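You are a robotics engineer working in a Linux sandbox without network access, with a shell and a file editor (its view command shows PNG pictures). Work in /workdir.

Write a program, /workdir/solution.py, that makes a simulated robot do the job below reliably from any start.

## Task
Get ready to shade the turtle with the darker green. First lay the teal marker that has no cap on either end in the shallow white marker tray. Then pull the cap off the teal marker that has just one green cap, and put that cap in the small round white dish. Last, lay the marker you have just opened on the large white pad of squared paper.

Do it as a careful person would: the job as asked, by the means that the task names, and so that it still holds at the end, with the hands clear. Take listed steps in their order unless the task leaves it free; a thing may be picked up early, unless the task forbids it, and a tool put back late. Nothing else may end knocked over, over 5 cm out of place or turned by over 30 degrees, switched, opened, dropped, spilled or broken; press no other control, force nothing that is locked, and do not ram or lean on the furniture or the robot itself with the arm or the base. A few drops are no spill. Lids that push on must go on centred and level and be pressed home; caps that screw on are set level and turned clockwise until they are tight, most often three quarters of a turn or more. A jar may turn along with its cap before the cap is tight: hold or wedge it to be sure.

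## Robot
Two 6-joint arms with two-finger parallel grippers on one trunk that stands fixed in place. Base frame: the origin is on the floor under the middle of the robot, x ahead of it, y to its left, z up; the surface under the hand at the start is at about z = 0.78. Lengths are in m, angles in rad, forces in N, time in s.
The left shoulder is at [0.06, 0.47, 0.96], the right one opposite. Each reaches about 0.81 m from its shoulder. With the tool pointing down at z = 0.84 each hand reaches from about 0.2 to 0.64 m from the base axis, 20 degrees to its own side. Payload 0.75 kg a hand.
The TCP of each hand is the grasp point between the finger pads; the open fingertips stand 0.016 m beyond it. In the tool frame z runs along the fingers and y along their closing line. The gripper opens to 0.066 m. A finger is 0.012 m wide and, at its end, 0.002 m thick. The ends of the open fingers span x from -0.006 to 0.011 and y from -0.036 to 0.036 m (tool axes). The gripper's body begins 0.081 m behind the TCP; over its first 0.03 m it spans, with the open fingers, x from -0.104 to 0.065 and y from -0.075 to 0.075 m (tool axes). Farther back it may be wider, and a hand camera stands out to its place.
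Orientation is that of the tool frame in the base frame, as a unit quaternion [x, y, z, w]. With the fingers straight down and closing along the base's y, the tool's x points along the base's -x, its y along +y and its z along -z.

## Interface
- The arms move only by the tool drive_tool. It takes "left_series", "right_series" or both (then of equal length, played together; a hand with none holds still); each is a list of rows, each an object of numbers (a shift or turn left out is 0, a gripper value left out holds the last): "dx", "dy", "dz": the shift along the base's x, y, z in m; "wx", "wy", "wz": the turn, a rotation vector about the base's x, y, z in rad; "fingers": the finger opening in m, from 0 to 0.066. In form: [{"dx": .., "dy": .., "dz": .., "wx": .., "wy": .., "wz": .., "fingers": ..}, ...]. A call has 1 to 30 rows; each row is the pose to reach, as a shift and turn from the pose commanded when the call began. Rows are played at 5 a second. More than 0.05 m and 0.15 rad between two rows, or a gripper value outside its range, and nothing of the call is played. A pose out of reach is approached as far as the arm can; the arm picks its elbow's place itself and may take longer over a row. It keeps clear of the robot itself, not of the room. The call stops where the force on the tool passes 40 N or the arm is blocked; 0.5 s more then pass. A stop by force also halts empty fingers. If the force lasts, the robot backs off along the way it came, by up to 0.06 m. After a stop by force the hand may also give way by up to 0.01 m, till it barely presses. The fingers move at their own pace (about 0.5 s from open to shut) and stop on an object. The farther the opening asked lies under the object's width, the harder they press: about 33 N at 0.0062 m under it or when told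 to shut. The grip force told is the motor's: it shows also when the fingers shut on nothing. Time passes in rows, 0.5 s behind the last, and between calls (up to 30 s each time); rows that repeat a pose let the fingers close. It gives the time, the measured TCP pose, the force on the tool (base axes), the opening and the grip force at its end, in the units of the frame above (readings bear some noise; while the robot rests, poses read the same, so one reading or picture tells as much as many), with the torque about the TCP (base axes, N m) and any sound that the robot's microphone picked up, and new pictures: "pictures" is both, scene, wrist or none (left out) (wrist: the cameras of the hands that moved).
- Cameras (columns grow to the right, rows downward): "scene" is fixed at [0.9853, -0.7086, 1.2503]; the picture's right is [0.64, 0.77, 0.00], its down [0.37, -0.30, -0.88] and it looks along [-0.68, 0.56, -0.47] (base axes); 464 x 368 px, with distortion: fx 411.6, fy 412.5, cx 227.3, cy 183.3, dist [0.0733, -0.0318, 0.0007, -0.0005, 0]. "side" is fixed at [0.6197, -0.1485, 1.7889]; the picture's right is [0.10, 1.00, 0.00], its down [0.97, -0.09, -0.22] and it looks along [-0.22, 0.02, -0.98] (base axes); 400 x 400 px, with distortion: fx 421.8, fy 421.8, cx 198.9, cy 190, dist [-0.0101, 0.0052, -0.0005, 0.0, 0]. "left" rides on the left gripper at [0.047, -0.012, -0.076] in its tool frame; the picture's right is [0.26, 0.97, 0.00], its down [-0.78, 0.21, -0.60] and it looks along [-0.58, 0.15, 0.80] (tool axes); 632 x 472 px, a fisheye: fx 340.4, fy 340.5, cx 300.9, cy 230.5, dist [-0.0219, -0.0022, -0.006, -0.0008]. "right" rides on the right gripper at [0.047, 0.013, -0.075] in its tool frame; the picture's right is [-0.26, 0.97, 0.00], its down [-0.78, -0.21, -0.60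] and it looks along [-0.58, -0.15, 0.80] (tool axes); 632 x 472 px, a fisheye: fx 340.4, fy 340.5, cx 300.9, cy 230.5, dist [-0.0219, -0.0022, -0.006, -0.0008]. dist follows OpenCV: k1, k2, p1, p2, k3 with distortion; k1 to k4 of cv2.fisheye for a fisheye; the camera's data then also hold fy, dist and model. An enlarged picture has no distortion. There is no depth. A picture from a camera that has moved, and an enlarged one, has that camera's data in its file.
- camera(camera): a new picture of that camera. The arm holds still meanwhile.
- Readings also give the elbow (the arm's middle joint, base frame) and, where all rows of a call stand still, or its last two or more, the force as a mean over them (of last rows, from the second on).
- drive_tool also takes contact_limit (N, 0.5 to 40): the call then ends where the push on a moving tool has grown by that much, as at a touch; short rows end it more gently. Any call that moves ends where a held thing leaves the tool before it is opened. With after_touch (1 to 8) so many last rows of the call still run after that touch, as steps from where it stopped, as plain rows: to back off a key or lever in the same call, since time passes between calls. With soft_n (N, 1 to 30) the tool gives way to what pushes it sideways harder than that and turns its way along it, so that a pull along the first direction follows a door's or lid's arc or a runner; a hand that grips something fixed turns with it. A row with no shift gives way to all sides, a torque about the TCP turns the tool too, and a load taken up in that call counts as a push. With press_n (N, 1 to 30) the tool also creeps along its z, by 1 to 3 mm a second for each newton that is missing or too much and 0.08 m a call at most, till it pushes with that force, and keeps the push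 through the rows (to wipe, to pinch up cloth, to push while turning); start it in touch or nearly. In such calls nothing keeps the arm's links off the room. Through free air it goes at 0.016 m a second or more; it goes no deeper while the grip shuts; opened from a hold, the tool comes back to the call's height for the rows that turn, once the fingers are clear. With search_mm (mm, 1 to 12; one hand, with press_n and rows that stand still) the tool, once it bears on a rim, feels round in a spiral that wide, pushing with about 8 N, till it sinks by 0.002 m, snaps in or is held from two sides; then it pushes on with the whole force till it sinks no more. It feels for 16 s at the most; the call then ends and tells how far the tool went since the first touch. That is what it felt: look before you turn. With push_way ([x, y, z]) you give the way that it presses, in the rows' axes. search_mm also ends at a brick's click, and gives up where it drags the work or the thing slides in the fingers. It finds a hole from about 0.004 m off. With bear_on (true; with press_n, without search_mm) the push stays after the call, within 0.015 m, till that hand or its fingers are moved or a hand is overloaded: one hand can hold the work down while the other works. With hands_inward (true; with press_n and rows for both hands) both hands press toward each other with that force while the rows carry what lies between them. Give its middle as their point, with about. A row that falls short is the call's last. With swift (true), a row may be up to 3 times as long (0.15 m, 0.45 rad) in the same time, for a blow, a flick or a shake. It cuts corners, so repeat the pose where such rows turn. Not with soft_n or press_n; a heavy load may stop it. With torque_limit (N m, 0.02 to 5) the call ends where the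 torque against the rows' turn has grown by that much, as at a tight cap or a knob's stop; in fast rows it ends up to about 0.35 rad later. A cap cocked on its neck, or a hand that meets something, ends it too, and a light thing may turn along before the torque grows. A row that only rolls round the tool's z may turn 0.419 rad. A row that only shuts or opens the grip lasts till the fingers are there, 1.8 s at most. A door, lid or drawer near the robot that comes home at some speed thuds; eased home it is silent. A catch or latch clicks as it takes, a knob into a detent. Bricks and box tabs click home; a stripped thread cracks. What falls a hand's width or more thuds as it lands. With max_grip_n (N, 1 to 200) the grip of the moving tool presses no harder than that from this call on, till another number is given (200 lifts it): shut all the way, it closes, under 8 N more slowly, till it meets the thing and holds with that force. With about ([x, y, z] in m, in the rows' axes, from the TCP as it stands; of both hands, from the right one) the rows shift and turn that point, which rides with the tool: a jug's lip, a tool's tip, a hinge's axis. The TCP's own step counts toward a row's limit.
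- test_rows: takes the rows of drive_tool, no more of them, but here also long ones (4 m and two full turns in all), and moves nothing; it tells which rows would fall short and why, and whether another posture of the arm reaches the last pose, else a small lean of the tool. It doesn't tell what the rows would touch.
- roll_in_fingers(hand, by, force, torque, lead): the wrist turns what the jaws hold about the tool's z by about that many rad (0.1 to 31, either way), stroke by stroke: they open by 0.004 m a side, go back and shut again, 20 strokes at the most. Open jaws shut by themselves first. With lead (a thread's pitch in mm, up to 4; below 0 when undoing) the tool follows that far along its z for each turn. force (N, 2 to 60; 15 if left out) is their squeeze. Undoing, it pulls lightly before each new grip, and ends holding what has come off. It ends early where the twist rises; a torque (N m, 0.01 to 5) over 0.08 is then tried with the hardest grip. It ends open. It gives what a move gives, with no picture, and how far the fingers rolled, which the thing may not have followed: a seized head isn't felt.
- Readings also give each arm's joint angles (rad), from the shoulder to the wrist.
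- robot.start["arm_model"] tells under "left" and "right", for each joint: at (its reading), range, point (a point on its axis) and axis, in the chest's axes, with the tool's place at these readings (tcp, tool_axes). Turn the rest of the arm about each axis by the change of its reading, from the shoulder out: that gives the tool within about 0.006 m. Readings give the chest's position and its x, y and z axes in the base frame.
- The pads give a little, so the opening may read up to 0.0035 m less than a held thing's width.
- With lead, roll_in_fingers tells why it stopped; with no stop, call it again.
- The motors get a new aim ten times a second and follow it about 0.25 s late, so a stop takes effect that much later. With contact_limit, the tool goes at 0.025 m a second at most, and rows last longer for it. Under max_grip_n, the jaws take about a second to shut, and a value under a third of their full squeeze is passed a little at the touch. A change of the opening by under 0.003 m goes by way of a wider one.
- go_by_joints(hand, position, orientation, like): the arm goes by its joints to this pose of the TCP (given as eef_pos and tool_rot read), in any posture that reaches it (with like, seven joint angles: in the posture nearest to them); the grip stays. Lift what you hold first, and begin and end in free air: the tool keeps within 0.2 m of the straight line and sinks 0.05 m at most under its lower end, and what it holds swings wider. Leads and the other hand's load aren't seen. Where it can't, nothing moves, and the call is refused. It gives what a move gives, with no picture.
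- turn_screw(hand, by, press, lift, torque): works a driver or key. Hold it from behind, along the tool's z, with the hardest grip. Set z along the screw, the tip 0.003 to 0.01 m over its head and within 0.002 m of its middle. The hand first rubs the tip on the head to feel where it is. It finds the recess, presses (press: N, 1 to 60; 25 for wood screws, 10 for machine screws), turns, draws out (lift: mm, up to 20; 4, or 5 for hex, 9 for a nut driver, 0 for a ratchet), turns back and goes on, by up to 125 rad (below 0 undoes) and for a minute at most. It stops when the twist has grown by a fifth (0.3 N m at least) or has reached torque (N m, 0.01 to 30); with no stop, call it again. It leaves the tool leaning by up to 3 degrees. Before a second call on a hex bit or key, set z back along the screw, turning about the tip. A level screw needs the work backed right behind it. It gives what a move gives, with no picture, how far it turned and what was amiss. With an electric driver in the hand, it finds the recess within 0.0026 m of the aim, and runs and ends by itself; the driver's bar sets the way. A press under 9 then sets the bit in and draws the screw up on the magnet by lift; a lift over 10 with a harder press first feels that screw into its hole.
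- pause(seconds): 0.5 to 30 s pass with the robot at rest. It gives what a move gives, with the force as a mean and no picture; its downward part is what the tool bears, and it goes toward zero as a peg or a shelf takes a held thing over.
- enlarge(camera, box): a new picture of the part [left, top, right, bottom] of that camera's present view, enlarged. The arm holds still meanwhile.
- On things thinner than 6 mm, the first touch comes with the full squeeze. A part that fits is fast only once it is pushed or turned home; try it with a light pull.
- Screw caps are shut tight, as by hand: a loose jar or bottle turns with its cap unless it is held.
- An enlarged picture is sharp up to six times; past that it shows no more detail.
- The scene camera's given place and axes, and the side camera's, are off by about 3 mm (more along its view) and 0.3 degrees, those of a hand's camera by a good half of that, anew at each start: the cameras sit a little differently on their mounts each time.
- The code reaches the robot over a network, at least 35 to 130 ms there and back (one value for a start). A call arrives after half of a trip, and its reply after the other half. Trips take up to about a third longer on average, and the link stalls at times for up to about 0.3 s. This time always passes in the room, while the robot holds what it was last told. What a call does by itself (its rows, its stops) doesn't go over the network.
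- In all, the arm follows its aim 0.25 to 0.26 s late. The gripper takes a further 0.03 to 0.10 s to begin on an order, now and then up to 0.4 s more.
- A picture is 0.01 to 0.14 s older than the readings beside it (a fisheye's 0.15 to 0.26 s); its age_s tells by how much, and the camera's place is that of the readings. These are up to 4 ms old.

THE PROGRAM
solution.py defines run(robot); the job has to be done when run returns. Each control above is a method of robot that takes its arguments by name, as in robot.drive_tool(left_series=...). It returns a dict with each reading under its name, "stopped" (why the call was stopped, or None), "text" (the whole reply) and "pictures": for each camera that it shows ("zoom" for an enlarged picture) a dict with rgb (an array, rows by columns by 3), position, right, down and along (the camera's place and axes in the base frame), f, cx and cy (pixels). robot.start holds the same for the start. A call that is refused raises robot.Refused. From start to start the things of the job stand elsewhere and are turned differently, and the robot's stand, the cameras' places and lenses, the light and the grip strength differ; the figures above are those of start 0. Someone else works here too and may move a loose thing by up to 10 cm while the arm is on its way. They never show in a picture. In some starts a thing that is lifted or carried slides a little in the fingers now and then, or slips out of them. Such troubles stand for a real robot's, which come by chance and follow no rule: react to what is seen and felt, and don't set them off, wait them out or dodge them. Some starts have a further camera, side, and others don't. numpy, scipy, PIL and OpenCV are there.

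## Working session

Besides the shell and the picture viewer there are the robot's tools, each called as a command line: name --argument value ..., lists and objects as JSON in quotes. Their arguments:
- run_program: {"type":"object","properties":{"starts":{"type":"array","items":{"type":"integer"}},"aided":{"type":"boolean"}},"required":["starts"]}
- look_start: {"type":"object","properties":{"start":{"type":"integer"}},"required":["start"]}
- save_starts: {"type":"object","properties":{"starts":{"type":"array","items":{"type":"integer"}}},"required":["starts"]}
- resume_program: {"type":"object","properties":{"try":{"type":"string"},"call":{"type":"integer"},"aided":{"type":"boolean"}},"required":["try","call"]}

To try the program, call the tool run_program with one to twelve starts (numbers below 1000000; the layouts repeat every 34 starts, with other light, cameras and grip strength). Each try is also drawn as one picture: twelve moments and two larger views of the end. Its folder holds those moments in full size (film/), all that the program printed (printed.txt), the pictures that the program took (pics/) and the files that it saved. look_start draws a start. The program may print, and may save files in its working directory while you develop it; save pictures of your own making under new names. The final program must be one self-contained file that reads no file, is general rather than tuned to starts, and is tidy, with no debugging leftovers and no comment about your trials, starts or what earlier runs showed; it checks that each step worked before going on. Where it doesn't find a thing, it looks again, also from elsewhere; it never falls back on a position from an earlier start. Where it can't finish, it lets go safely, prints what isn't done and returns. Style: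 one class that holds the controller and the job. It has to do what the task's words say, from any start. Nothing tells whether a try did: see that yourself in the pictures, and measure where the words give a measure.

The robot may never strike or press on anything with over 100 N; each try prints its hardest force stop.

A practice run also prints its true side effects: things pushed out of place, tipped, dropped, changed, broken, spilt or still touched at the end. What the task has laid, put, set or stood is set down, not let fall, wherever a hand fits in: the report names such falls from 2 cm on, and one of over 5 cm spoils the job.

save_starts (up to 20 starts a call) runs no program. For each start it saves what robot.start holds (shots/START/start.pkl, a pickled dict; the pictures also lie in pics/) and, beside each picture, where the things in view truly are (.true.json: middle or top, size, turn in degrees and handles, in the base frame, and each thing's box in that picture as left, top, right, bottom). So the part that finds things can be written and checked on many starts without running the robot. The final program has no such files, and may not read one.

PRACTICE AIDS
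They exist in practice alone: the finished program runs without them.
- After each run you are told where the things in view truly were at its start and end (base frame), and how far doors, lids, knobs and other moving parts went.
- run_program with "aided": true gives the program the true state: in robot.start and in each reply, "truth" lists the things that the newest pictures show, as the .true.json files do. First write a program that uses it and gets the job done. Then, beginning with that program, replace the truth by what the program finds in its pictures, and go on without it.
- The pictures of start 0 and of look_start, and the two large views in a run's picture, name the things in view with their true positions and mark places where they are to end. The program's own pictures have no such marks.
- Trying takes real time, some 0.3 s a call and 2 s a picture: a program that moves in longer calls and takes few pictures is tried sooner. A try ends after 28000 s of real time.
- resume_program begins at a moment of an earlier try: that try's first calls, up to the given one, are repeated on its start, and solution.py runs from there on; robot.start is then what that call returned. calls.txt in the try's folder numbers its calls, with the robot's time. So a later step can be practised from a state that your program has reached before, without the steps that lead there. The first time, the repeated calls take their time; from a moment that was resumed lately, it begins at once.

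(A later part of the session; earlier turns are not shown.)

```bash
cd /workdir/dev && ls && cat build.sh && wc -l p1_geo.py p2_see.py p3_ctl.py p4_job.py t3.py && cat p1_geo.py
```

```text
build.sh
col.pkl
col.py
col2.py
common.py
cov.py
cov2.py
ed.py
f.png
fing.py
fing2.py
geo.py
kin.pkl
kin.py
lag.py
lag2.py
lib.py
lib_v1.py
p1_geo.py
p2_see.py
p3_ctl.py
p4_job.py
r1.py
r2.py
ref.png
ref0.png
ref13.png
ref2.png
ref7.png
reg.py
rep.sh
s1.py
s2.py
s3.py
s4.py
s5.py
s6.py
s7.py
scene_a.png
scene_b.png
scene_c.png
side_a.png
side_b.png
side_c.png
st.py
t1.py
t2.py
t3.py
v1.py
v2.py
v3.py
vw.py
w1.png
wrist_a.png
wrist_b.png
z1.png
z2.png
cd /workdir/dev
cat p1_geo.py p2_see.py p3_ctl.py p4_job.py > lib.py
cat lib.py t3.py > ../solution.py
python3 -c "import lib"
  290 p1_geo.py
  203 p2_see.py
  269 p3_ctl.py
  341 p4_job.py
   74 t3.py
 1177 total
"""Put the bare marker in the tray, uncap the other one, put its cap in the dish, lay it on the pad.

The arms' readings are a few degrees off, so each hand picture is matched to the table's grain as the
scene camera shows it. That calibrates the arms as they work; things are found by colour and outline.
"""
from types import SimpleNamespace as Record

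import cv2
import numpy as np
from scipy.spatial.transform import Rotation

HANDS = ("left", "right")
UP = np.array([0.0, 0.0, 1.0])
TABLE = 0.78
WOOD, GREEN, TEAL, WHITE = range(4)
AREA = np.array([[0.19, -0.72], [0.80, 0.46]])  # the table within the arms' reach

# The arms: the six moving joints, the lead that each needs against its friction, and their droop.
JOINTS = [0, 1, 3, 4, 5, 6]
PLAY = np.array([3.0, 3.0, 7.5, 2.5, 4.0, 3.0]) * 1e-3
DRAG = np.array([0.0, 0.03, 0.0, 0.0, 0.0, 0.0])
DROOP = np.array([0.0, 0.049, 0.017, 0.0, 0.0, 0.0])
HAND_LENGTH, STRETCH = 0.216, 0.578  # wrist to fingertips; shoulder to wrist with the elbow still bent
TIP = np.array([0.001, 0.0, 0.016])  # the fingertips' edge that is lowest on a leaning hand

# Calibration: the scene camera's error, then for each arm its joint offsets, its camera's seat and
# what is left over at its present place. SPREAD is how large each may be.
SCENE = slice(0, 6)
OFFSETS = {"left": slice(6, 12), "right": slice(24, 30)}
SEAT = {"left": slice(12, 18), "right": slice(30, 36)}
LOCAL = {"left": slice(18, 24), "right": slice(36, 42)}
ARM_SPREAD = [0.025, 0.01, 0.015, 0.08, 0.03, 0.04] + [0.0012] * 3 + [0.003] * 3 + [0.0007] * 3 + [0.003] * 3
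SPREAD = np.array([0.005] * 3 + [0.006] * 3 + ARM_SPREAD * 2)


# ---------------------------------------------------------------- geometry and kinematics

def turn(vector):
    return cv2.Rodrigues(np.asarray(vector, float))[0]


def turn_vector(matrix):
    return Rotation.from_matrix(matrix).as_rotvec()


def wrap(angle):
    return (angle + np.pi) % (2 * np.pi) - np.pi


def level(yaw):
    return np.array([np.cos(yaw), np.sin(yaw), 0.0])


def heading(vector):
    return np.arctan2(vector[1], vector[0])


def tool_axes(yaw, lean):
    """Fingers down and closing level, the camera side toward yaw, the fingertips leaning that way."""
    return turn(UP * yaw) @ np.diag([1.0, -1.0, -1.0]) @ turn([0.0, lean, 0.0])


def tool_yaw(axes):
    return heading(axes[:, 1]) + np.pi / 2


def box(xs, ys, zs):
    return np.array([(x, y, z) for x in xs for y in ys for z in zs])


def make_arm(model, chest):
    axes = np.array(model["axis"])[JOINTS]
    return Record(at=np.array(model["at"])[JOINTS], limits=np.array(model["range"])[JOINTS],
                  points=np.array(model["point"])[JOINTS] + chest, tcp=np.array(model["tcp"]) + chest,
                  axes=axes / np.linalg.norm(axes, axis=1)[:, None],
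                  tool=Rotation.from_matrix(np.array(model["tool_axes"]).T).as_matrix())


def forward(arm, joints):
    """The TCP's place, the tool's axes and the Jacobian."""
    rot, shift, axes, points = np.eye(3), np.zeros(3), [], []
    for axis, point, angle in zip(arm.axes, arm.points, joints - arm.at):
        axes.append(rot @ axis)
        points.append(rot @ point + shift)
        rot = rot @ turn(axis * angle)
        shift = points[-1] - rot @ point
    tcp = rot @ arm.tcp + shift
    return tcp, rot @ arm.tool, np.vstack([np.cross(axes, tcp - np.array(points)).T, np.array(axes).T])


def inverse(arm, tcp, axes, joints):
    """The joints near the given ones that bring the tool to this pose, and how far they miss it."""
    weight = np.array([1, 1, 1, 0.2, 0.2, 0.2])
    for _ in range(40):
        place, rot, jacobian = forward(arm, joints)
        error = np.r_[tcp - place, turn_vector(axes @ rot.T)] * weight
        if np.linalg.norm(error) < 2e-5:
            break
        jacobian = jacobian * weight[:, None]
        step = jacobian.T @ np.linalg.solve(jacobian @ jacobian.T + 2e-5 * np.eye(6), error)
        joints = np.clip(joints + step * min(1.0, 0.3 / (np.abs(step).max() + 1e-9)), *arm.limits.T)
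    return joints, np.linalg.norm(error)


def wrist_roll(arm, point, axes):
    """How far a hand at this pose is turned from facing its own shoulder with its camera side."""
    return wrap(tool_yaw(axes) - heading(arm.points[0] - point))


def wrist_offset(arm, tip, axes):
    """From the shoulder to the wrist of a hand at this pose."""
    return tip - HAND_LENGTH * axes[:, 2] - arm.points[1]


def draw_in(arm, tip, axes):
    """This point, moved level toward the shoulder as far as it takes to keep the elbow bent."""
    offset = wrist_offset(arm, tip, axes)
    excess = np.hypot(*offset[:2]) - np.sqrt(max(STRETCH ** 2 - offset[2] ** 2, 0))
    return tip - max(excess, 0) * level(heading(offset))


def finger_parts(opening):
    """Convex pieces of both fingers in the tool frame: the two blades first."""
    blade = np.vstack([box((0.001, 0.008), (0, 0.003), (0.016,)), box((-0.02, 0.024), (0.0055, 0.024), (-0.048,))])
    knuckle = np.array([(0.0205 + 0.009 * np.cos(a), y, -0.051 + 0.009 * np.sin(a))
                        for a in np.arange(8) * np.pi / 4 for y in (0.005, 0.024)])
    root = box((-0.0215, 0.021), (0.0055, 0.025), (-0.048, -0.085))
    return [(part + [0, opening / 2, 0]) * [1, side, 1] for part in (blade, knuckle, root) for side in (-1, 1)]


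# ---------------------------------------------------------------- cameras

def make_view(picture):
    axes = np.array([picture["right"], picture["down"], picture["along"]]).T
    return Record(rgb=np.asarray(picture["rgb"]), place=np.array(picture["position"], float),
                  axes=Rotation.from_matrix(axes).as_matrix(), fisheye=picture.get("model") == "fisheye",
                  focal=np.array([picture["f"], picture.get("fy", picture["f"])]),
                  centre=np.array([picture["cx"], picture["cy"]]), dist=np.array(picture.get("dist", np.zeros(5))))


def project(view, points):
    x, y, z = np.moveaxis((points - view.place) @ view.axes, -1, 0)
    k = view.dist
    if view.fisheye:
        radius = np.hypot(x, y) + 1e-9
        angle = np.arctan2(radius, z)
        square = np.minimum(angle, 1.3) ** 2
        gain = angle * (1 + square * (k[0] + square * (k[1] + square * (k[2] + square * k[3])))) / radius
        u, v = x * gain, y * gain
    else:
        x, y = x / np.maximum(z, 1e-3), y / np.maximum(z, 1e-3)
        square = np.minimum(x * x + y * y, 1.0)
        gain = 1 + square * (k[0] + square * (k[1] + square * k[4]))
        u = x * gain + 2 * k[2] * x * y + k[3] * (square + 2 * x * x)
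        v = y * gain + 2 * k[3] * x * y + k[2] * (square + 2 * y * y)
    return (np.stack([u, v], -1) * view.focal + view.centre).astype(np.float32)


def sample(view, image, points):
    """An image's values at a grid of points in the room; zero outside the picture."""
    return cv2.remap(image, project(view, points), None, cv2.INTER_LINEAR)


def grid(low, high, step, height):
    x, y = np.meshgrid(np.arange(low[0], high[0], step), np.arange(low[1], high[1], step), indexing="ij")
    return np.dstack([x, y, np.full_like(x, height)])


def on_table(origin, rays):
    return origin + rays * ((TABLE - origin[2]) / rays[..., 2:])


def silhouette(view, parts):
    """The pixels that these convex pieces cover."""
    mask = np.zeros(view.rgb.shape[:2], np.uint8)
    share = np.linspace(0, 0.5, 4)[:, None]
    for part in parts:
        points = (part[:, None, None] * share + part[None, :, None] * (1 - share)).reshape(-1, 3)
        rays = points - view.place
        points = points[rays @ view.axes[:, 2] > 0.05 * np.linalg.norm(rays, axis=1)]
        if len(points) > 2:
            outline = cv2.convexHull(np.round(project(view, points) * 16).astype(np.int32))
            cv2.fillConvexPoly(mask, outline, 1, cv2.LINE_8, 4)
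    return mask


def climb(score, start, steps, rounds=5):
    """Pattern search for the highest score."""
    best, steps = np.array(start, float), np.array(steps, float)
    top = score(best)
    for _ in range(rounds):
        for _ in range(12):
            before = top
            for step in np.vstack([np.diag(steps)[steps > 0], -np.diag(steps)[steps > 0]]):
                value = score(best + step)
                if value > top:
                    best, top = best + step, value
            if top == before:
                break
        steps /= 2
    return best


def camera_seat(view, opening):
    """How far a hand camera (given in the tool frame) sits from its stated place, by its fingertips."""
    light = cv2.GaussianBlur(view.rgb.max(axis=2), (0, 0), 0.8).astype(np.float32)
    tips = [box((-0.004, 0.012), (side * opening / 2, side * (opening / 2 + 0.008)), (0.016, -0.004))
            for side in (-1, 1)]
    near = cv2.dilate(silhouette(view, tips), np.ones((25, 25))) > 0
    dark, bright = np.percentile(light[near], (15, 80))
    evidence = np.clip((0.6 * dark + 0.4 * bright - light) / 15, -1, 1) * near
    blades = finger_parts(opening)[:2]
    return climb(lambda seat: evidence[silhouette(view, [blade - seat for blade in blades]) > 0].sum()
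                 - 1e6 * seat @ seat, np.zeros(3), [0.001] * 3, 4)


# ---------------------------------------------------------------- colours and the table's grain

def ramp(value, zero, one):
    return np.clip((value - zero) / (one - zero), 0, 1)


def sort_colours(view, hidden):
    """Give the view soft masks of its colours, judged against the wood's, and the wood's grain."""
    rows, columns = np.indices(hidden.shape)
    free = (hidden == 0) & (np.minimum(rows, columns) > 1) & (rows < len(rows) - 2) & (columns < rows.shape[1] - 2)
    if view.fisheye:
        free &= np.hypot(columns - view.centre[0], rows - view.centre[1]) < 1.03 * view.focal[0]
    logs = np.log(cv2.GaussianBlur(view.rgb, (0, 0), 0.7).astype(np.float32) + 8)
    tones = np.dstack([logs[..., 0] - logs[..., 1], logs[..., 2] - logs[..., 1], logs[..., 1]])
    warmth = tones[..., 0] - tones[..., 1]
    lit = free & (tones[..., 2] > 4.2) & (tones[..., 0] > 0.03) & (tones[..., 1] < -0.05)
    if lit.sum() > 500:
        lit &= warmth > np.percentile(warmth[lit], 85) - 0.18
        tones = tones - np.median(tones[lit], axis=0)
    else:
        tones = tones - np.float32([0.19, -0.21, 5.1])
    red, blue, light = np.moveaxis(tones, -1, 0)
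    green = np.maximum(ramp(red, -0.14, -0.22), ramp(red + blue, -0.2, -0.32))  # overexposed, it turns yellow
    green *= ramp(blue, 0.13, 0.03) * ramp(light, -0.9, -0.6)
    wood = np.minimum(ramp(blue - red, 0.29, 0.19) * ramp(red, -0.16, -0.1) * ramp(light, -1.2, -0.9), 1 - green)
    teal = ramp(red, -0.24, -0.32) * ramp(blue, 0.08, 0.15) * ramp(light, 0.3, 0.1)
    white = np.clip(1 - wood - green - teal, 0, 1) * ramp(light, -0.55, -0.25) * ramp(red + blue, 0.25, 0.17)
    view.colours = (np.dstack([wood, green, teal, white]) * free[..., None]).astype(np.float32)
    plain = cv2.erode((view.colours[..., WOOD] > 0.5).astype(np.float32), np.ones((5, 5)))
    view.grain = np.dstack([np.log(view.rgb.mean(axis=2, dtype=np.float32) + 12), plain])


def grain_from_above(view, points):
    """The fine pattern of the wood at a grid of table points, and where the view shows it."""
    light, plain = np.moveaxis(sample(view, view.grain, points), -1, 0)
    plain = (plain > 0.99).astype(np.float32)
    fine, coarse = (cv2.GaussianBlur(light * plain, (0, 0), blur) / (cv2.GaussianBlur(plain, (0, 0), blur) + 1e-4)
                    for blur in (1, 6))
    return (fine - coarse) * plain, plain


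def match_grain(pattern, reference, usable, reach):
    """Pairs of pixels (row, column) at which the pattern and the reference show the same wood."""
    half = 15
    edge = half + reach
    cover = cv2.blur(usable, (2 * half, 2 * half))
    places = [(i, j) for i in range(edge, pattern.shape[0] - edge, half)
              for j in range(edge, pattern.shape[1] - edge, half) if cover[i, j] > 0.8]
    pairs = []
    for i, j in places[::len(places) // 400 + 1]:
        fit = cv2.matchTemplate(reference[i - edge:i + edge + 1, j - edge:j + edge + 1],
                                pattern[i - half:i + half + 1, j - half:j + half + 1], cv2.TM_CCOEFF_NORMED)
        _, top, _, (v, u) = cv2.minMaxLoc(fit)
        if top > 0.4 and 0 < min(u, v) and max(u, v) < 2 * reach:
            across = [(a - b) / (2 * (a + b - 2 * top) - 1e-9)
                      for a, b in ((fit[u - 1, v], fit[u + 1, v]), (fit[u, v - 1], fit[u, v + 1]))]
            pairs.append([(i, j), (i + u - reach + across[0], j + v - reach + across[1])])
    if len(pairs) < 15:
        return np.zeros((0, 2, 2))
    pairs = np.array(pairs)
    _, agree = cv2.findHomography(pairs[:, 0], pairs[:, 1], cv2.RANSAC, 2.0)
    return pairs[agree.ravel() > 0]


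def update_estimate(mean, covariance, misfit, noise):
    """Iterated Kalman update for a misfit that ought to be zero."""
    estimate, prior = mean, np.linalg.inv(covariance)
    for _ in range(4):
        error = misfit(estimate)
        slopes = np.array([misfit(estimate + step) - error for step in np.eye(len(mean)) * 1e-5]).T / 1e-5
        weights = 1 / (1 + (error / (1.5 * np.median(np.abs(error)) + 3e-4)) ** 2) / noise ** 2
        information = prior + slopes.T @ (slopes * weights[:, None])
        estimate = estimate - np.linalg.solve(information, prior @ (estimate - mean) + slopes.T @ (weights * error))
    return estimate, np.linalg.inv(information), (estimate - mean) @ prior @ (estimate - mean)
```

```bash
cd /workdir/dev && cat p2_see.py
```

```text
# ---------------------------------------------------------------- the things, and finding them

THICK, HALF_LENGTH, CAP_AT = 0.013, 0.072, 0.0615


def circle(radius, centre=(0, 0, 0)):
    return np.array([radius * level(angle) for angle in np.arange(24) * np.pi / 12]) + centre


def rod(*sections):
    """A round piece along x, from (x, radius) pairs."""
    return np.vstack([circle(radius, (0, 0, x))[::3, ::-1] for x, radius in sections])


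def stroke(start, end, radius=THICK / 2):
    """Discs (x, y, radius) along a line."""
    return np.linspace([*start, radius], [*end, radius], 50)


def clearance(points, discs):
    """How far each point keeps off these discs, seen from above."""
    return (np.linalg.norm(points[..., None, :2] - discs[:, :2], axis=-1) - discs[:, 2]).min(axis=-1, initial=1)


BACK = np.array([-1, 1, 1])
BODY = box((-0.044, 0.044), (-0.0061, 0.0061), (-0.0061, 0.0061))
NECK, NIB = rod((0.044, 0.0048), (0.056, 0.0045), (0.062, 0.0025)), rod((0.062, 0.0022), (HALF_LENGTH, 0))
CAP = box((-0.0175, 0.0175), (-0.0066, 0.0066), (-THICK / 2, THICK / 2))
CAP_ON = CAP + [CAP_AT, 0, 0]
CAP_CORE = CAP * 0.7 + [CAP_AT, 0, 0]
PAD_HALF, STRIP_HALF = 0.094, 0.0315
STRIP_MIDDLE, STRIP_AXES = np.array([-0.0315, -0.004, 0]), turn(np.radians(37) * UP)
STRIP = box((-0.105, 0.105), (-STRIP_HALF, STRIP_HALF), (0,)) @ STRIP_AXES.T + STRIP_MIDDLE
TURTLE = circle(0.017, (0.015, 0.03, 0))
TRAY_LANES = (-0.082, -0.042, -0.002)
TRAY_MARKERS = [BODY[:, [1, 0, 2]] + [x, 0, 0] for x in TRAY_LANES]
TRAY_BARS = np.vstack([stroke((x, -0.075), (x, 0.075)) for x in TRAY_LANES]
                      + [stroke((x, -0.088), (x, 0.088), 0.003) for x in (-0.103, 0.103)]
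                      + [stroke((-0.103, y), (0.103, y), 0.003) for y in (-0.088, 0.088)])
BOWL = np.vstack([circle(0.0445), circle(0.036, (0, 0, -0.018)), circle(0.024, (0, 0, -0.033))])

# How much wood, green, teal and white speak for each colour: glare whitens a marker, and white things bear others.
EVIDENCE = {TEAL: (0, 0, 1, 0.4), GREEN: (0, 1, 0, 0.2), WHITE: (0, 1, 1, 1)}

# A shape: convex pieces by colour; checks (a piece, a colour, its least and largest share there); its origin's
# height; the blur that it stands out from; its turns in steps of 5 degrees; the least match that counts;
# whether it is too wide for a low hand's camera alone; and the discs (x, y, radius) in which it bars a finger.
BARE_END = [(rod((0.05, 0.003), (0.059, 0.002)), WOOD, 0, 0.5), (CAP_CORE, GREEN, 0, 0.35)]
BARE_BACK = [(part * BACK, *rule) for part, *rule in BARE_END] + [(BODY, TEAL, 0.15, 1)]
SMALL = dict(rest=THICK / 2, blur=0.007, least=0.3, wide=False)
BARE = Record(pieces={TEAL: [BODY, NECK, NECK * BACK], GREEN: [NIB, NIB * BACK]},
              checks=BARE_END + BARE_BACK, turns=36, bars=stroke((-0.065, 0), (0.065, 0)), **SMALL)
SHAPES = {
    "bare marker": BARE,
    "opened marker": BARE,
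    "capped marker": Record(
        pieces={TEAL: [BODY, NECK * BACK], GREEN: [CAP_ON, NIB * BACK]},
        checks=BARE_BACK + [(CAP_CORE, GREEN, 0.4, 1)], turns=72, bars=stroke((-0.065, 0), (0.073, 0)), **SMALL),
    "cap": Record(
        pieces={GREEN: [CAP]},
        checks=[(CAP, GREEN, 0.4, 1)] + [(CAP + [x, 0, 0], colour, 0, 0.4)
                                         for x in (-0.038, 0.038) for colour in (TEAL, GREEN)],
        turns=36, bars=stroke((-0.011, 0), (0.011, 0)), **SMALL),
    "tray": Record(
        pieces={WHITE: [box((-0.105, 0.105), (-0.09, 0.09), (0, -0.009))], TEAL: TRAY_MARKERS},
        checks=[(part, TEAL, 0.3, 1) for part in TRAY_MARKERS[1:]],
        rest=0.011, blur=0.01, turns=72, least=0.5, wide=True, bars=TRAY_BARS),
    "pad": Record(
        pieces={WHITE: [box((-PAD_HALF, PAD_HALF), (-PAD_HALF, PAD_HALF), (0,)), STRIP], GREEN: [TURTLE]},
        checks=[(TURTLE, WHITE, 0, 0.5), (TURTLE, WOOD, 0, 0.5)],
        rest=0.004, blur=0.01, turns=72, least=0.57, wide=True, bars=np.zeros((0, 3))),
    "dish": Record(
        pieces={WHITE: [BOWL]}, checks=[(BOWL, WHITE, 0.5, 1)],
        rest=0.033, blur=0.01, turns=1, least=0.68, wide=False, bars=circle(0.045, (0, 0, 0.012))),
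}


def contrast(value, known, blur):
    """How far each value stands out from the known values around it."""
    return value - known * cv2.GaussianBlur(value, (0, 0), blur) / (cv2.GaussianBlur(known, (0, 0), blur) + 1e-3)


def make_sight(view, shape, middle, radius, step):
    """What a view shows about a point, redrawn on a level plane, with the contrast of the shape's colours."""
    extent = max(np.linalg.norm(part, axis=1).max() for parts in shape.pieces.values() for part in parts)
    half = int((radius + extent) / step) * step
    points = grid(middle - half, middle + half + step / 2, step, middle[2])
    colours = sample(view, view.colours, points)
    known, blur = colours.sum(axis=2), shape.blur / step
    return Record(eye=view.place, corner=points[0, 0], step=step, colours=colours, known=known, blur=blur,
                  contrast={colour: contrast(colours @ np.float32(EVIDENCE[colour]), known, blur) for colour in shape.pieces})


def cover(sight, parts, place, axes):
    """The cells of a sight that these pieces of a thing would cover."""
    mask = np.zeros(sight.known.shape, np.uint8)
    for part in parts:
        rays = place + part @ axes.T - sight.eye
        cells = (sight.eye + rays * ((sight.corner[2] - sight.eye[2]) / rays[:, 2:]) - sight.corner) / sight.step
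        cv2.fillConvexPoly(mask, cv2.convexHull(np.round(cells[:, 1::-1] * 16).astype(np.int32)), 1, cv2.LINE_8, 4)
    return mask


def agreement(sights, pieces, place, axes):
    """The number of cells over which the sights bear out these coloured pieces at this pose."""
    masks = [(sight.contrast[colour], cover(sight, parts, place, axes))
             for sight in sights for colour, parts in pieces.items()]
    return sum(cv2.mean(image, mask)[0] * cv2.countNonZero(mask) for image, mask in masks)


def judge(sights, shape, place, axes):
    """A thing at this pose: how well its main colour matches, how much is seen, and how its checks come out."""
    colour, parts = next(iter(shape.pieces.items()))
    ideal, unseen = 1e-6, 1
    for sight in sights:
        mask = cover(sight, parts, place, axes).astype(np.float32)
        shown, whole = ((contrast(mask * known, known, sight.blur) * mask).sum()
                        for known in (sight.known, np.ones_like(mask)))
        ideal, unseen = ideal + shown, unseen * (1 - shown / (whole + 1e-6))
    match = agreement(sights, {colour: parts}, place, axes) / ideal
    verdicts = []
    for part, colour, least, most in shape.checks:
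        shares = np.sum([cv2.mean(sight.colours, cover(sight, [part], place, axes)) for sight in sights], axis=0)
        if shares.sum() > 0.2:
            verdicts.append(least <= shares[colour] / shares.sum() <= most)
    return Record(place=place, axes=axes, match=match, seen=1 - unseen, checked=len(verdicts) == len(shape.checks),
                  likely=match > shape.least and unseen < 0.7 and all(verdicts))


def fit(views, shape, place, axes, freedom):
    """The pose near this one at which the shape suits the views best; freedom is along and about its axes."""
    sights = [make_sight(view, shape, place, 0.035, shape.blur / 10) for view in views]

    def pose(change):
        return place + axes @ (change * freedom)[:3], axes @ turn((change * freedom)[3:])

    change = climb(lambda change: agreement(sights, shape.pieces, *pose(change)) - 15 * change @ change,
                   np.zeros(6), 0.5 * (np.array(freedom) > 0))
    return judge(sights, shape, *pose(change))


def correlate(image, mask):
    """The image's sum under the mask, for the mask's middle at each cell."""
    left, top, width, height = cv2.boundingRect(mask)
    middle = len(mask) // 2
    half = max(middle - left, middle - top, left + width - middle, top + height - middle)
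    kernel = mask[max(middle - half, 0):middle + half + 1, max(middle - half, 0):middle + half + 1]
    return cv2.filter2D(image, -1, kernel.astype(np.float32), borderType=cv2.BORDER_CONSTANT)


def candidates(views, shape, middle, radius):
    """The few poses within this radius at which a lying thing suits the views best, the nearer favoured."""
    step, yaws = shape.blur * 0.45, np.radians(5) * np.arange(shape.turns)
    sights = [make_sight(view, shape, middle, radius, step) for view in views]
    scores = np.array([sum(correlate(sight.contrast[colour], cover(sight, parts, middle, turn(yaw * UP)))
                           for sight in sights for colour, parts in shape.pieces.items()) for yaw in yaws])
    places = sights[0].corner + np.dstack([*np.indices(scores.shape[1:]), np.zeros(scores.shape[1:])]) * step
    distance = np.linalg.norm(places - middle, axis=2)
    on_top = ((places[..., :2] > AREA[0]) & (places[..., :2] < AREA[1])).all(axis=2)
    best = scores.max(axis=0) * (1 - distance) * (distance < radius) * on_top
    least = 0.3 * best.max()
    for _ in range(8):
        row, column = np.unravel_index(best.argmax(), best.shape)
        if best[row, column] <= max(least, 3):
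            return
        thing = fit(views, shape, places[row, column], turn(yaws[scores[:, row, column].argmax()] * UP),
                    [0.01, 0.01, 0, 0, 0, 0.1 * (shape.turns > 1)])
        yield thing
        near = np.abs((places - places[row, column]) @ thing.axes)
        best[(near[..., 0] < 0.05) & (near[..., 1] < (0.05 if shape.wide else 0.02))] = 0


# ---------------------------------------------------------------- where things are laid

# The height of each holder's floor, and the half length and width in which a thing counts as laid.
FLOORS = {"tray": 0.004, "pad": 0.004, "dish": 0.007}
ROOM = {"tray": np.array([0.1, 0.085]), "pad": np.array([PAD_HALF, PAD_HALF]), "dish": np.array([0.033, 0.033])}


def margin(holder, points):
    """How far these points, in a holder's frame, keep inside its room."""
    return (ROOM[holder] - np.abs(points[..., :2])).min(axis=(-2, -1))


def pad_spots():
    """Spots for a marker on the pad: well inside it, and beside the turtle's card where it can be."""
    places, spots = grid((-0.04, -0.04), (0.045, 0.045), 0.01, 0).reshape(-1, 3), []
    for yaw in np.radians(np.arange(7, 360, 10)):
        points = places[:, None] + np.linspace(-HALF_LENGTH, HALF_LENGTH, 5)[:, None] * level(yaw)
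        beside = np.abs((points - STRIP_MIDDLE) @ STRIP_AXES[:, 1]) - STRIP_HALF
        inside = margin("pad", points)
        merit = 2 * np.minimum(inside, 0.016) + np.clip(beside, 0, 0.018) @ [0.1, 0.2, 0.4, 0.2, 0.1]
        spots += [(value, place, yaw) for value, place in zip(merit[inside > 0.004], places[inside > 0.004])]
    return spots


# A spot: its merit, and a thing's place and turn in its holder's frame.
SPOTS = {"tray": [(-0.1 * abs(skew), np.array([0.052, 0, 0]), side * np.pi / 2 + skew)
                  for skew in (0, 0.2, -0.2) for side in (-1, 1)],
         "pad": pad_spots(),
         "dish": [(0, np.zeros(3), np.radians(yaw)) for yaw in (-90, -110, -70, -130, -20, -160)]}
```

```bash
cd /workdir/dev && cat p3_ctl.py
```

```text
# ---------------------------------------------------------------- the job

CARRY, CRUISE = 0.044, 0.09  # the fingertips' height over the table on their way, with a load and without
HOVER = 0.003  # how far over its floor a thing is let go
GAPE = 0.034  # the opening with which the fingers come down on a thing
DEPTH = 0.003  # how far the fingertips reach below the middle of what they grip
MIDDLES = [np.array([0.43, y, TABLE]) for y in (-0.36, -0.12, 0.12)]
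LOOKOUTS = {hand: [(np.array(pose[:3]), tool_axes(*np.radians(pose[3:]))) for pose in poses] for hand, poses in {
    "left": [(0.32, 0.3, 1.03, 170, 10), (0.33, 0.12, 1.0, 210, 15),
             (0.28, 0.07, 1.04, 170, 10), (0.34, 0.22, 1.02, 110, 25)],
    "right": [(0.38, -0.41, 1.04, 190, 20), (0.48, -0.27, 1.0, 190, 10),
              (0.4, -0.26, 1.04, 255, 30), (0.34, -0.13, 1.0, 190, 20)]}.items()}
ASIDES = np.array([[-0.07, 0.03, 0.06], [0.06, -0.03, 0.13]])  # steps off a lost thing's place; a load isn't raised
STEPS = [("lay the bare marker in the tray", ("right", "bare marker", "tray")),
         ("pull the cap off the other marker", None),
         ("put the cap in the dish", ("left", "cap", "dish")),
         ("lay the opened marker on the pad", ("right", "opened marker", "pad"))]


def make_grip(name, shift=0.0):
    """The hold to take on a thing: the hand leans so that its camera sees it and the other hand has room."""
    ahead, lean = {"capped marker": (0.008, 30), "cap": (0.0015, 22)}.get(name, (0.0, 25))
    axes = tool_axes(0, np.radians(lean)).T
    pose = dict(place=axes @ [ahead + shift, 0, DEPTH], axes=axes)
    return Record(name=name, first=Record(**pose), **pose)


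def thing_pose(grip, tip, axes):
    """The pose of the gripped thing for these fingertips and tool axes."""
    return tip + axes @ grip.place, axes @ grip.axes


def hand_pose(grip, place, axes):
    """The fingertips and the tool's axes at which the gripped thing has this pose."""
    axes = axes @ grip.axes.T
    return place - axes @ grip.place, axes


class MarkerJob:
    """The controller of both arms, and the job."""

    def __init__(self, robot):
        self.robot = robot
        chest = np.array(robot.start["chest position"])
        self.arms = {hand: make_arm(robot.start["arm_model"][hand], chest) for hand in HANDS}
        self.errors, self.doubt = np.zeros(len(SPREAD)), np.diag(SPREAD ** 2)
        self.scene = make_view(robot.start["pictures"]["scene"])
        self.table_map = None
        self.known = {}  # each thing as it was last seen
        self.grips = dict.fromkeys(HANDS)  # what each hand holds, placed from its fingertips in its axes
        self.undone = [deed for deed, _ in STEPS]
        self.read(robot.start)
        for arm in self.arms.values():
            arm.aim = arm.joints

    # ------------------------------------------------------------ moving

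    def read(self, reply):
        for hand, arm in self.arms.items():
            arm.place = np.array(reply[hand + "_eef_pos"])
            arm.rot = Rotation.from_quat(reply[hand + "_tool_rot"]).as_matrix()
            arm.joints = inverse(arm, arm.place, arm.rot, np.array(reply[hand + "_joint angles"])[JOINTS])[0]
            arm.opening = reply[hand + "_opening"]
            if self.grips[hand] and arm.opening < 0.007:
                print(f"The {self.grips[hand].name} has slipped out of the {hand} hand.")
                self.forget_grip(hand)

    def true_tool(self, hand, errors):
        arm, local = self.arms[hand], errors[LOCAL[hand]]
        tcp, axes, _ = forward(arm, arm.joints + errors[OFFSETS[hand]])
        return tcp + local[:3], turn(local[3:]) @ axes

    def pose(self, hand):
        """Where the fingertips truly are, and the tool's true axes."""
        tcp, axes = self.true_tool(hand, self.errors)
        return tcp + axes @ TIP, axes

    def solve(self, hand, tip, axes, joints):
        """The joint readings at which the hand truly has this pose, and how far they miss it."""
        offsets, local = self.errors[OFFSETS[hand]], self.errors[LOCAL[hand]]
        joints, miss = inverse(self.arms[hand], tip - axes @ TIP - local[:3], turn(-local[3:]) @ axes, joints + offsets)
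        return joints - offsets, miss

    def reaches(self, hand, tip, axes):
        """Whether the hand gets there with its elbow and wrist bent and no joint near its stop."""
        arm, side = self.arms[hand], 1 if hand == "right" else -1
        roll = wrist_roll(arm, tip, axes)
        if np.linalg.norm(wrist_offset(arm, tip, axes)) > STRETCH or abs(roll) > 2.95:
            return False
        guess = [side * heading(tip - arm.points[0]), 0.6, 1.4, 0, 1.0, -side * roll]
        joints, miss = self.solve(hand, tip, axes, np.array(guess))
        spare = np.minimum(joints - arm.limits[:, 0], arm.limits[:, 1] - joints).min()
        return miss < 5e-4 and spare > 0.1 and joints[4] > 0.35 and abs(joints[3]) < 1.5

    def swing(self, hand, tip, axes):
        """The turn about the vertical to this pose, the way round that the wrist allows."""
        arm, (start, rot) = self.arms[hand], self.pose(hand)
        return (wrist_roll(arm, tip, axes) - wrist_roll(arm, start, rot)
                + wrap(heading(tip - arm.points[0]) - heading(start - arm.points[0])))

    def rows(self, hand, tip, axes, shares):
        """Rows along the straight way to a pose, each joint led by what its friction and droop take."""
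        arm, (start, rot) = self.arms[hand], self.pose(hand)
        swing = self.swing(hand, tip, axes)
        rest = turn_vector(rot.T @ turn(-swing * UP) @ axes)
        joints, lever = arm.joints, forward(arm, arm.joints)[2][2]
        lead = wanted = arm.aim - joints
        origin, origin_axes, _ = forward(arm, joints + lead + DROOP * lever)
        rows = []
        for share in shares:
            between = turn(share * swing * UP) @ rot @ turn(share * rest)
            ahead = self.solve(hand, draw_in(arm, start + share * (tip - start), between), between, joints)[0]
            lever = forward(arm, ahead)[2][2]
            play = PLAY + DRAG * np.abs(lever)
            wanted = np.clip(wanted + (ahead - joints) * play / 0.001, -play, play)
            joints, lead = ahead, lead + np.clip(wanted - lead, -play, play)
            place, pointing, _ = forward(arm, joints + lead + DROOP * lever)
            step = np.r_[place - origin, turn_vector(pointing @ origin_axes.T)]
            rows.append(dict(zip(("dx", "dy", "dz", "wx", "wy", "wz"), step.tolist())))
        return rows, lead

    def move(self, goals, pace=0.025):
        """Take the hands to their (tip, axes) together, by at most pace a row."""
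        need = np.inf
        while need > 24:
            need = 0
            for hand, (tip, axes) in goals.items():
                start, rot = self.pose(hand)
                swing = self.swing(hand, tip, axes)
                angle = np.hypot(swing, np.linalg.norm(turn_vector(rot.T @ turn(-swing * UP) @ axes)))
                need = max(need, np.linalg.norm(tip - start) / pace, angle / 0.1)
            count = int(min(need, 24)) + 4
            speeds = np.minimum(np.minimum(np.arange(1, count + 1), np.arange(count, 0, -1)), 3)
            shares = np.cumsum(speeds) / speeds.sum() * min(1, 24 / (need + 1e-9))
            plans = {hand: self.rows(hand, *goal, np.r_[shares, shares[-1]]) for hand, goal in goals.items()}
            reply = self.robot.drive_tool(**{hand + "_series": rows for hand, (rows, _) in plans.items()})
            self.read(reply)
            for hand, (_, lead) in plans.items():
                self.arms[hand].aim = self.arms[hand].joints + (0 if reply["stopped"] else lead)
            if reply["stopped"]:
                self.read(self.robot.pause(seconds=1))
                raise RuntimeError("a move was cut short")

    def travel(self, hand, tip, axes):
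        """Go to a pose: up first and down last if it lies aside, low with a load, slowly near the table."""
        start, rot = self.pose(hand)
        height = TABLE + (CARRY if self.grips[hand] else CRUISE)
        if np.linalg.norm((tip - start)[:2]) + 0.05 * abs(self.swing(hand, tip, axes)) > 0.015:
            if start[2] < height - 0.005:
                self.move({hand: (np.r_[start[:2], height], rot)}, 0.01)
            self.move({hand: (np.r_[tip[:2], max(tip[2], height)], axes)}, 0.015 if self.grips[hand] else 0.025)
            if tip[2] > height - 0.005:
                return
        if self.pose(hand)[0][2] > tip[2] + 0.012:
            self.move({hand: (tip + 0.008 * UP, axes)}, 0.012)
        self.move({hand: (tip, axes)}, 0.008)

    def fingers(self, hand, opening):
        self.read(self.robot.drive_tool(**{hand + "_series": [{"fingers": opening}] * 3}))

    # ------------------------------------------------------------ looking

    def hand_parts(self, hand, with_body):
        tcp, axes = self.true_tool(hand, self.errors)
        parts = finger_parts(self.arms[hand].opening)
        if with_body:
            parts += [box((-0.03, 0.03), (-0.075, 0.075), (-0.07, -0.2)), box((0, 0.062), (-0.025, 0.025), (-0.07, -0.1))]
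        return [tcp + part @ axes.T for part in parts]

    def snapshot(self, hand):
        """A picture from a hand at rest, placed in its tool's frame."""
        self.read(self.robot.pause(seconds=0.5))
        arm, view = self.arms[hand], make_view(self.robot.camera(camera=hand)["pictures"][hand])
        view.place, view.axes = arm.rot.T @ (view.place - arm.place), arm.rot.T @ view.axes
        return view

    def true_camera(self, hand, mount, errors):
        (tcp, axes), seat = self.true_tool(hand, errors), errors[SEAT[hand]]
        return tcp + axes @ (mount[0] + seat[:3]), axes @ turn(seat[3:]) @ mount[1]

    def from_map(self, points, errors):
        """Where points of the map, which trusts the scene camera's stated place, truly lie."""
        error = errors[SCENE]
        return on_table(self.scene.place + error[:3], (points - self.scene.place) @ turn(error[3:]).T)

    def scene_view(self, middle, width):
        """An enlarged scene picture of the table about a point, placed as stated."""
        size = np.array(self.scene.rgb.shape[1::-1])
        half = size / 2 * np.clip(width * self.scene.focal[0] / np.linalg.norm(middle - self.scene.place) / size[0], 0.17, 1)
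        centre = np.clip(project(self.scene, middle), half, size - half)
        reply = self.robot.enlarge(camera="scene", box=np.r_[centre - half, centre + half].astype(int).tolist())
        return make_view(reply["pictures"]["zoom"])

    def overview(self, middle):
        """An enlarged scene picture about a point, placed where the camera truly is."""
        view, error = self.scene_view(middle, 0.5), self.errors[SCENE]
        view.place, view.axes = view.place + error[:3], turn(error[3:]) @ view.axes
        sort_colours(view, np.zeros(view.rgb.shape[:2]))
        return view

    def map_table(self):
        """The table's grain from above at 1 mm, from the scene camera."""
        points = grid(*AREA, 0.001, TABLE)
        total, weights = 0, 0
        for view in [self.scene] + [self.scene_view(middle, 0.45) for middle in MIDDLES]:
            sort_colours(view, np.zeros(view.rgb.shape[:2]))
            pattern, plain = grain_from_above(view, points)
            weight = plain * float(view.focal[0] / 500) ** 4
            total, weights = total + pattern * weight, weights + weight
        self.table_map = np.dstack([total / (weights + 1e-6), weights > 0]).astype(np.float32)

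    def calibrate(self, hand, view, mount):
        """Correct the estimated errors so that this hand picture agrees with the map."""
        mean, doubt, local = self.errors.copy(), self.doubt.copy(), LOCAL[hand]
        mean[local], doubt[local], doubt[:, local] = 0, 0, 0
        doubt[local, local] = np.diag(SPREAD[local] ** 2)
        rough = np.sqrt(np.diag(doubt)[OFFSETS[hand]].sum()) > 0.04
        estimate, result = mean, None
        for coarse, reach in [(2, 32), (2, 8), (1, 5)] if rough else [(1, 10), (1, 4)]:
            view.place, view.axes = self.true_camera(hand, mount, estimate)
            radius = 1.8 * (view.place[2] - TABLE)
            low, high = (np.clip((view.place[:2] + side * radius - AREA[0]) * 1000, 0, self.table_map.shape[:2])
                         .astype(int) for side in (-1, 1))
            if (high - low).min() < 80:
                break
            shape = (high - low) // coarse
            high = low + shape * coarse
            part = cv2.resize(self.table_map[low[0]:high[0], low[1]:high[1]], shape[::-1], interpolation=cv2.INTER_AREA)

            def map_points(pixels):
                flat = AREA[0] + (low + (pixels + 0.5) * coarse - 0.5) / 1000
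                return np.concatenate([flat, np.full_like(flat[..., :1], TABLE)], -1)

            pattern, plain = grain_from_above(view, self.from_map(map_points(np.dstack(np.indices(shape))), estimate))
            pairs = match_grain(pattern, part[..., 0].copy(), plain * part[..., 1], reach)
            if len(pairs) < 15:
                break
            rays = (self.from_map(map_points(pairs[:, 0]), estimate) - view.place) @ view.axes
            matched = map_points(pairs[:, 1])

            def misfit(errors):
                place, axes = self.true_camera(hand, mount, errors)
                return (on_table(place, rays @ axes.T) - self.from_map(matched, errors))[:, :2].ravel()

            result = update_estimate(mean, doubt, misfit, 0.0005 * coarse * np.sqrt(1 + len(pairs) / 40))
            estimate = result[0]
            view.matches = len(pairs), np.sqrt(np.mean(misfit(estimate) ** 2)) * 1000, result[2]
        if result is not None and result[2] < 150:
            self.errors, self.doubt = result[:2]
        view.place, view.axes = self.true_camera(hand, mount, self.errors)

    def look(self, hand, view=None):
        """A picture from this hand's camera, placed where the camera truly is."""
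        view = view or self.snapshot(hand)
        mount = view.place, view.axes
        view.place, view.axes = self.true_camera(hand, mount, self.errors)
        parts = [part for other in HANDS for part in self.hand_parts(other, other != hand)]
        sort_colours(view, cv2.dilate(silhouette(view, parts), np.ones((7, 7))))
        self.calibrate(hand, view, mount)
        return view

    def seat_camera(self, hand):
        view = self.snapshot(hand)
        seat = np.arange(len(SPREAD))[SEAT[hand]][:3]
        self.errors[seat] = camera_seat(view, self.arms[hand].opening)
        self.doubt[seat, seat] = 0.0005 ** 2
        return self.look(hand, view)
```

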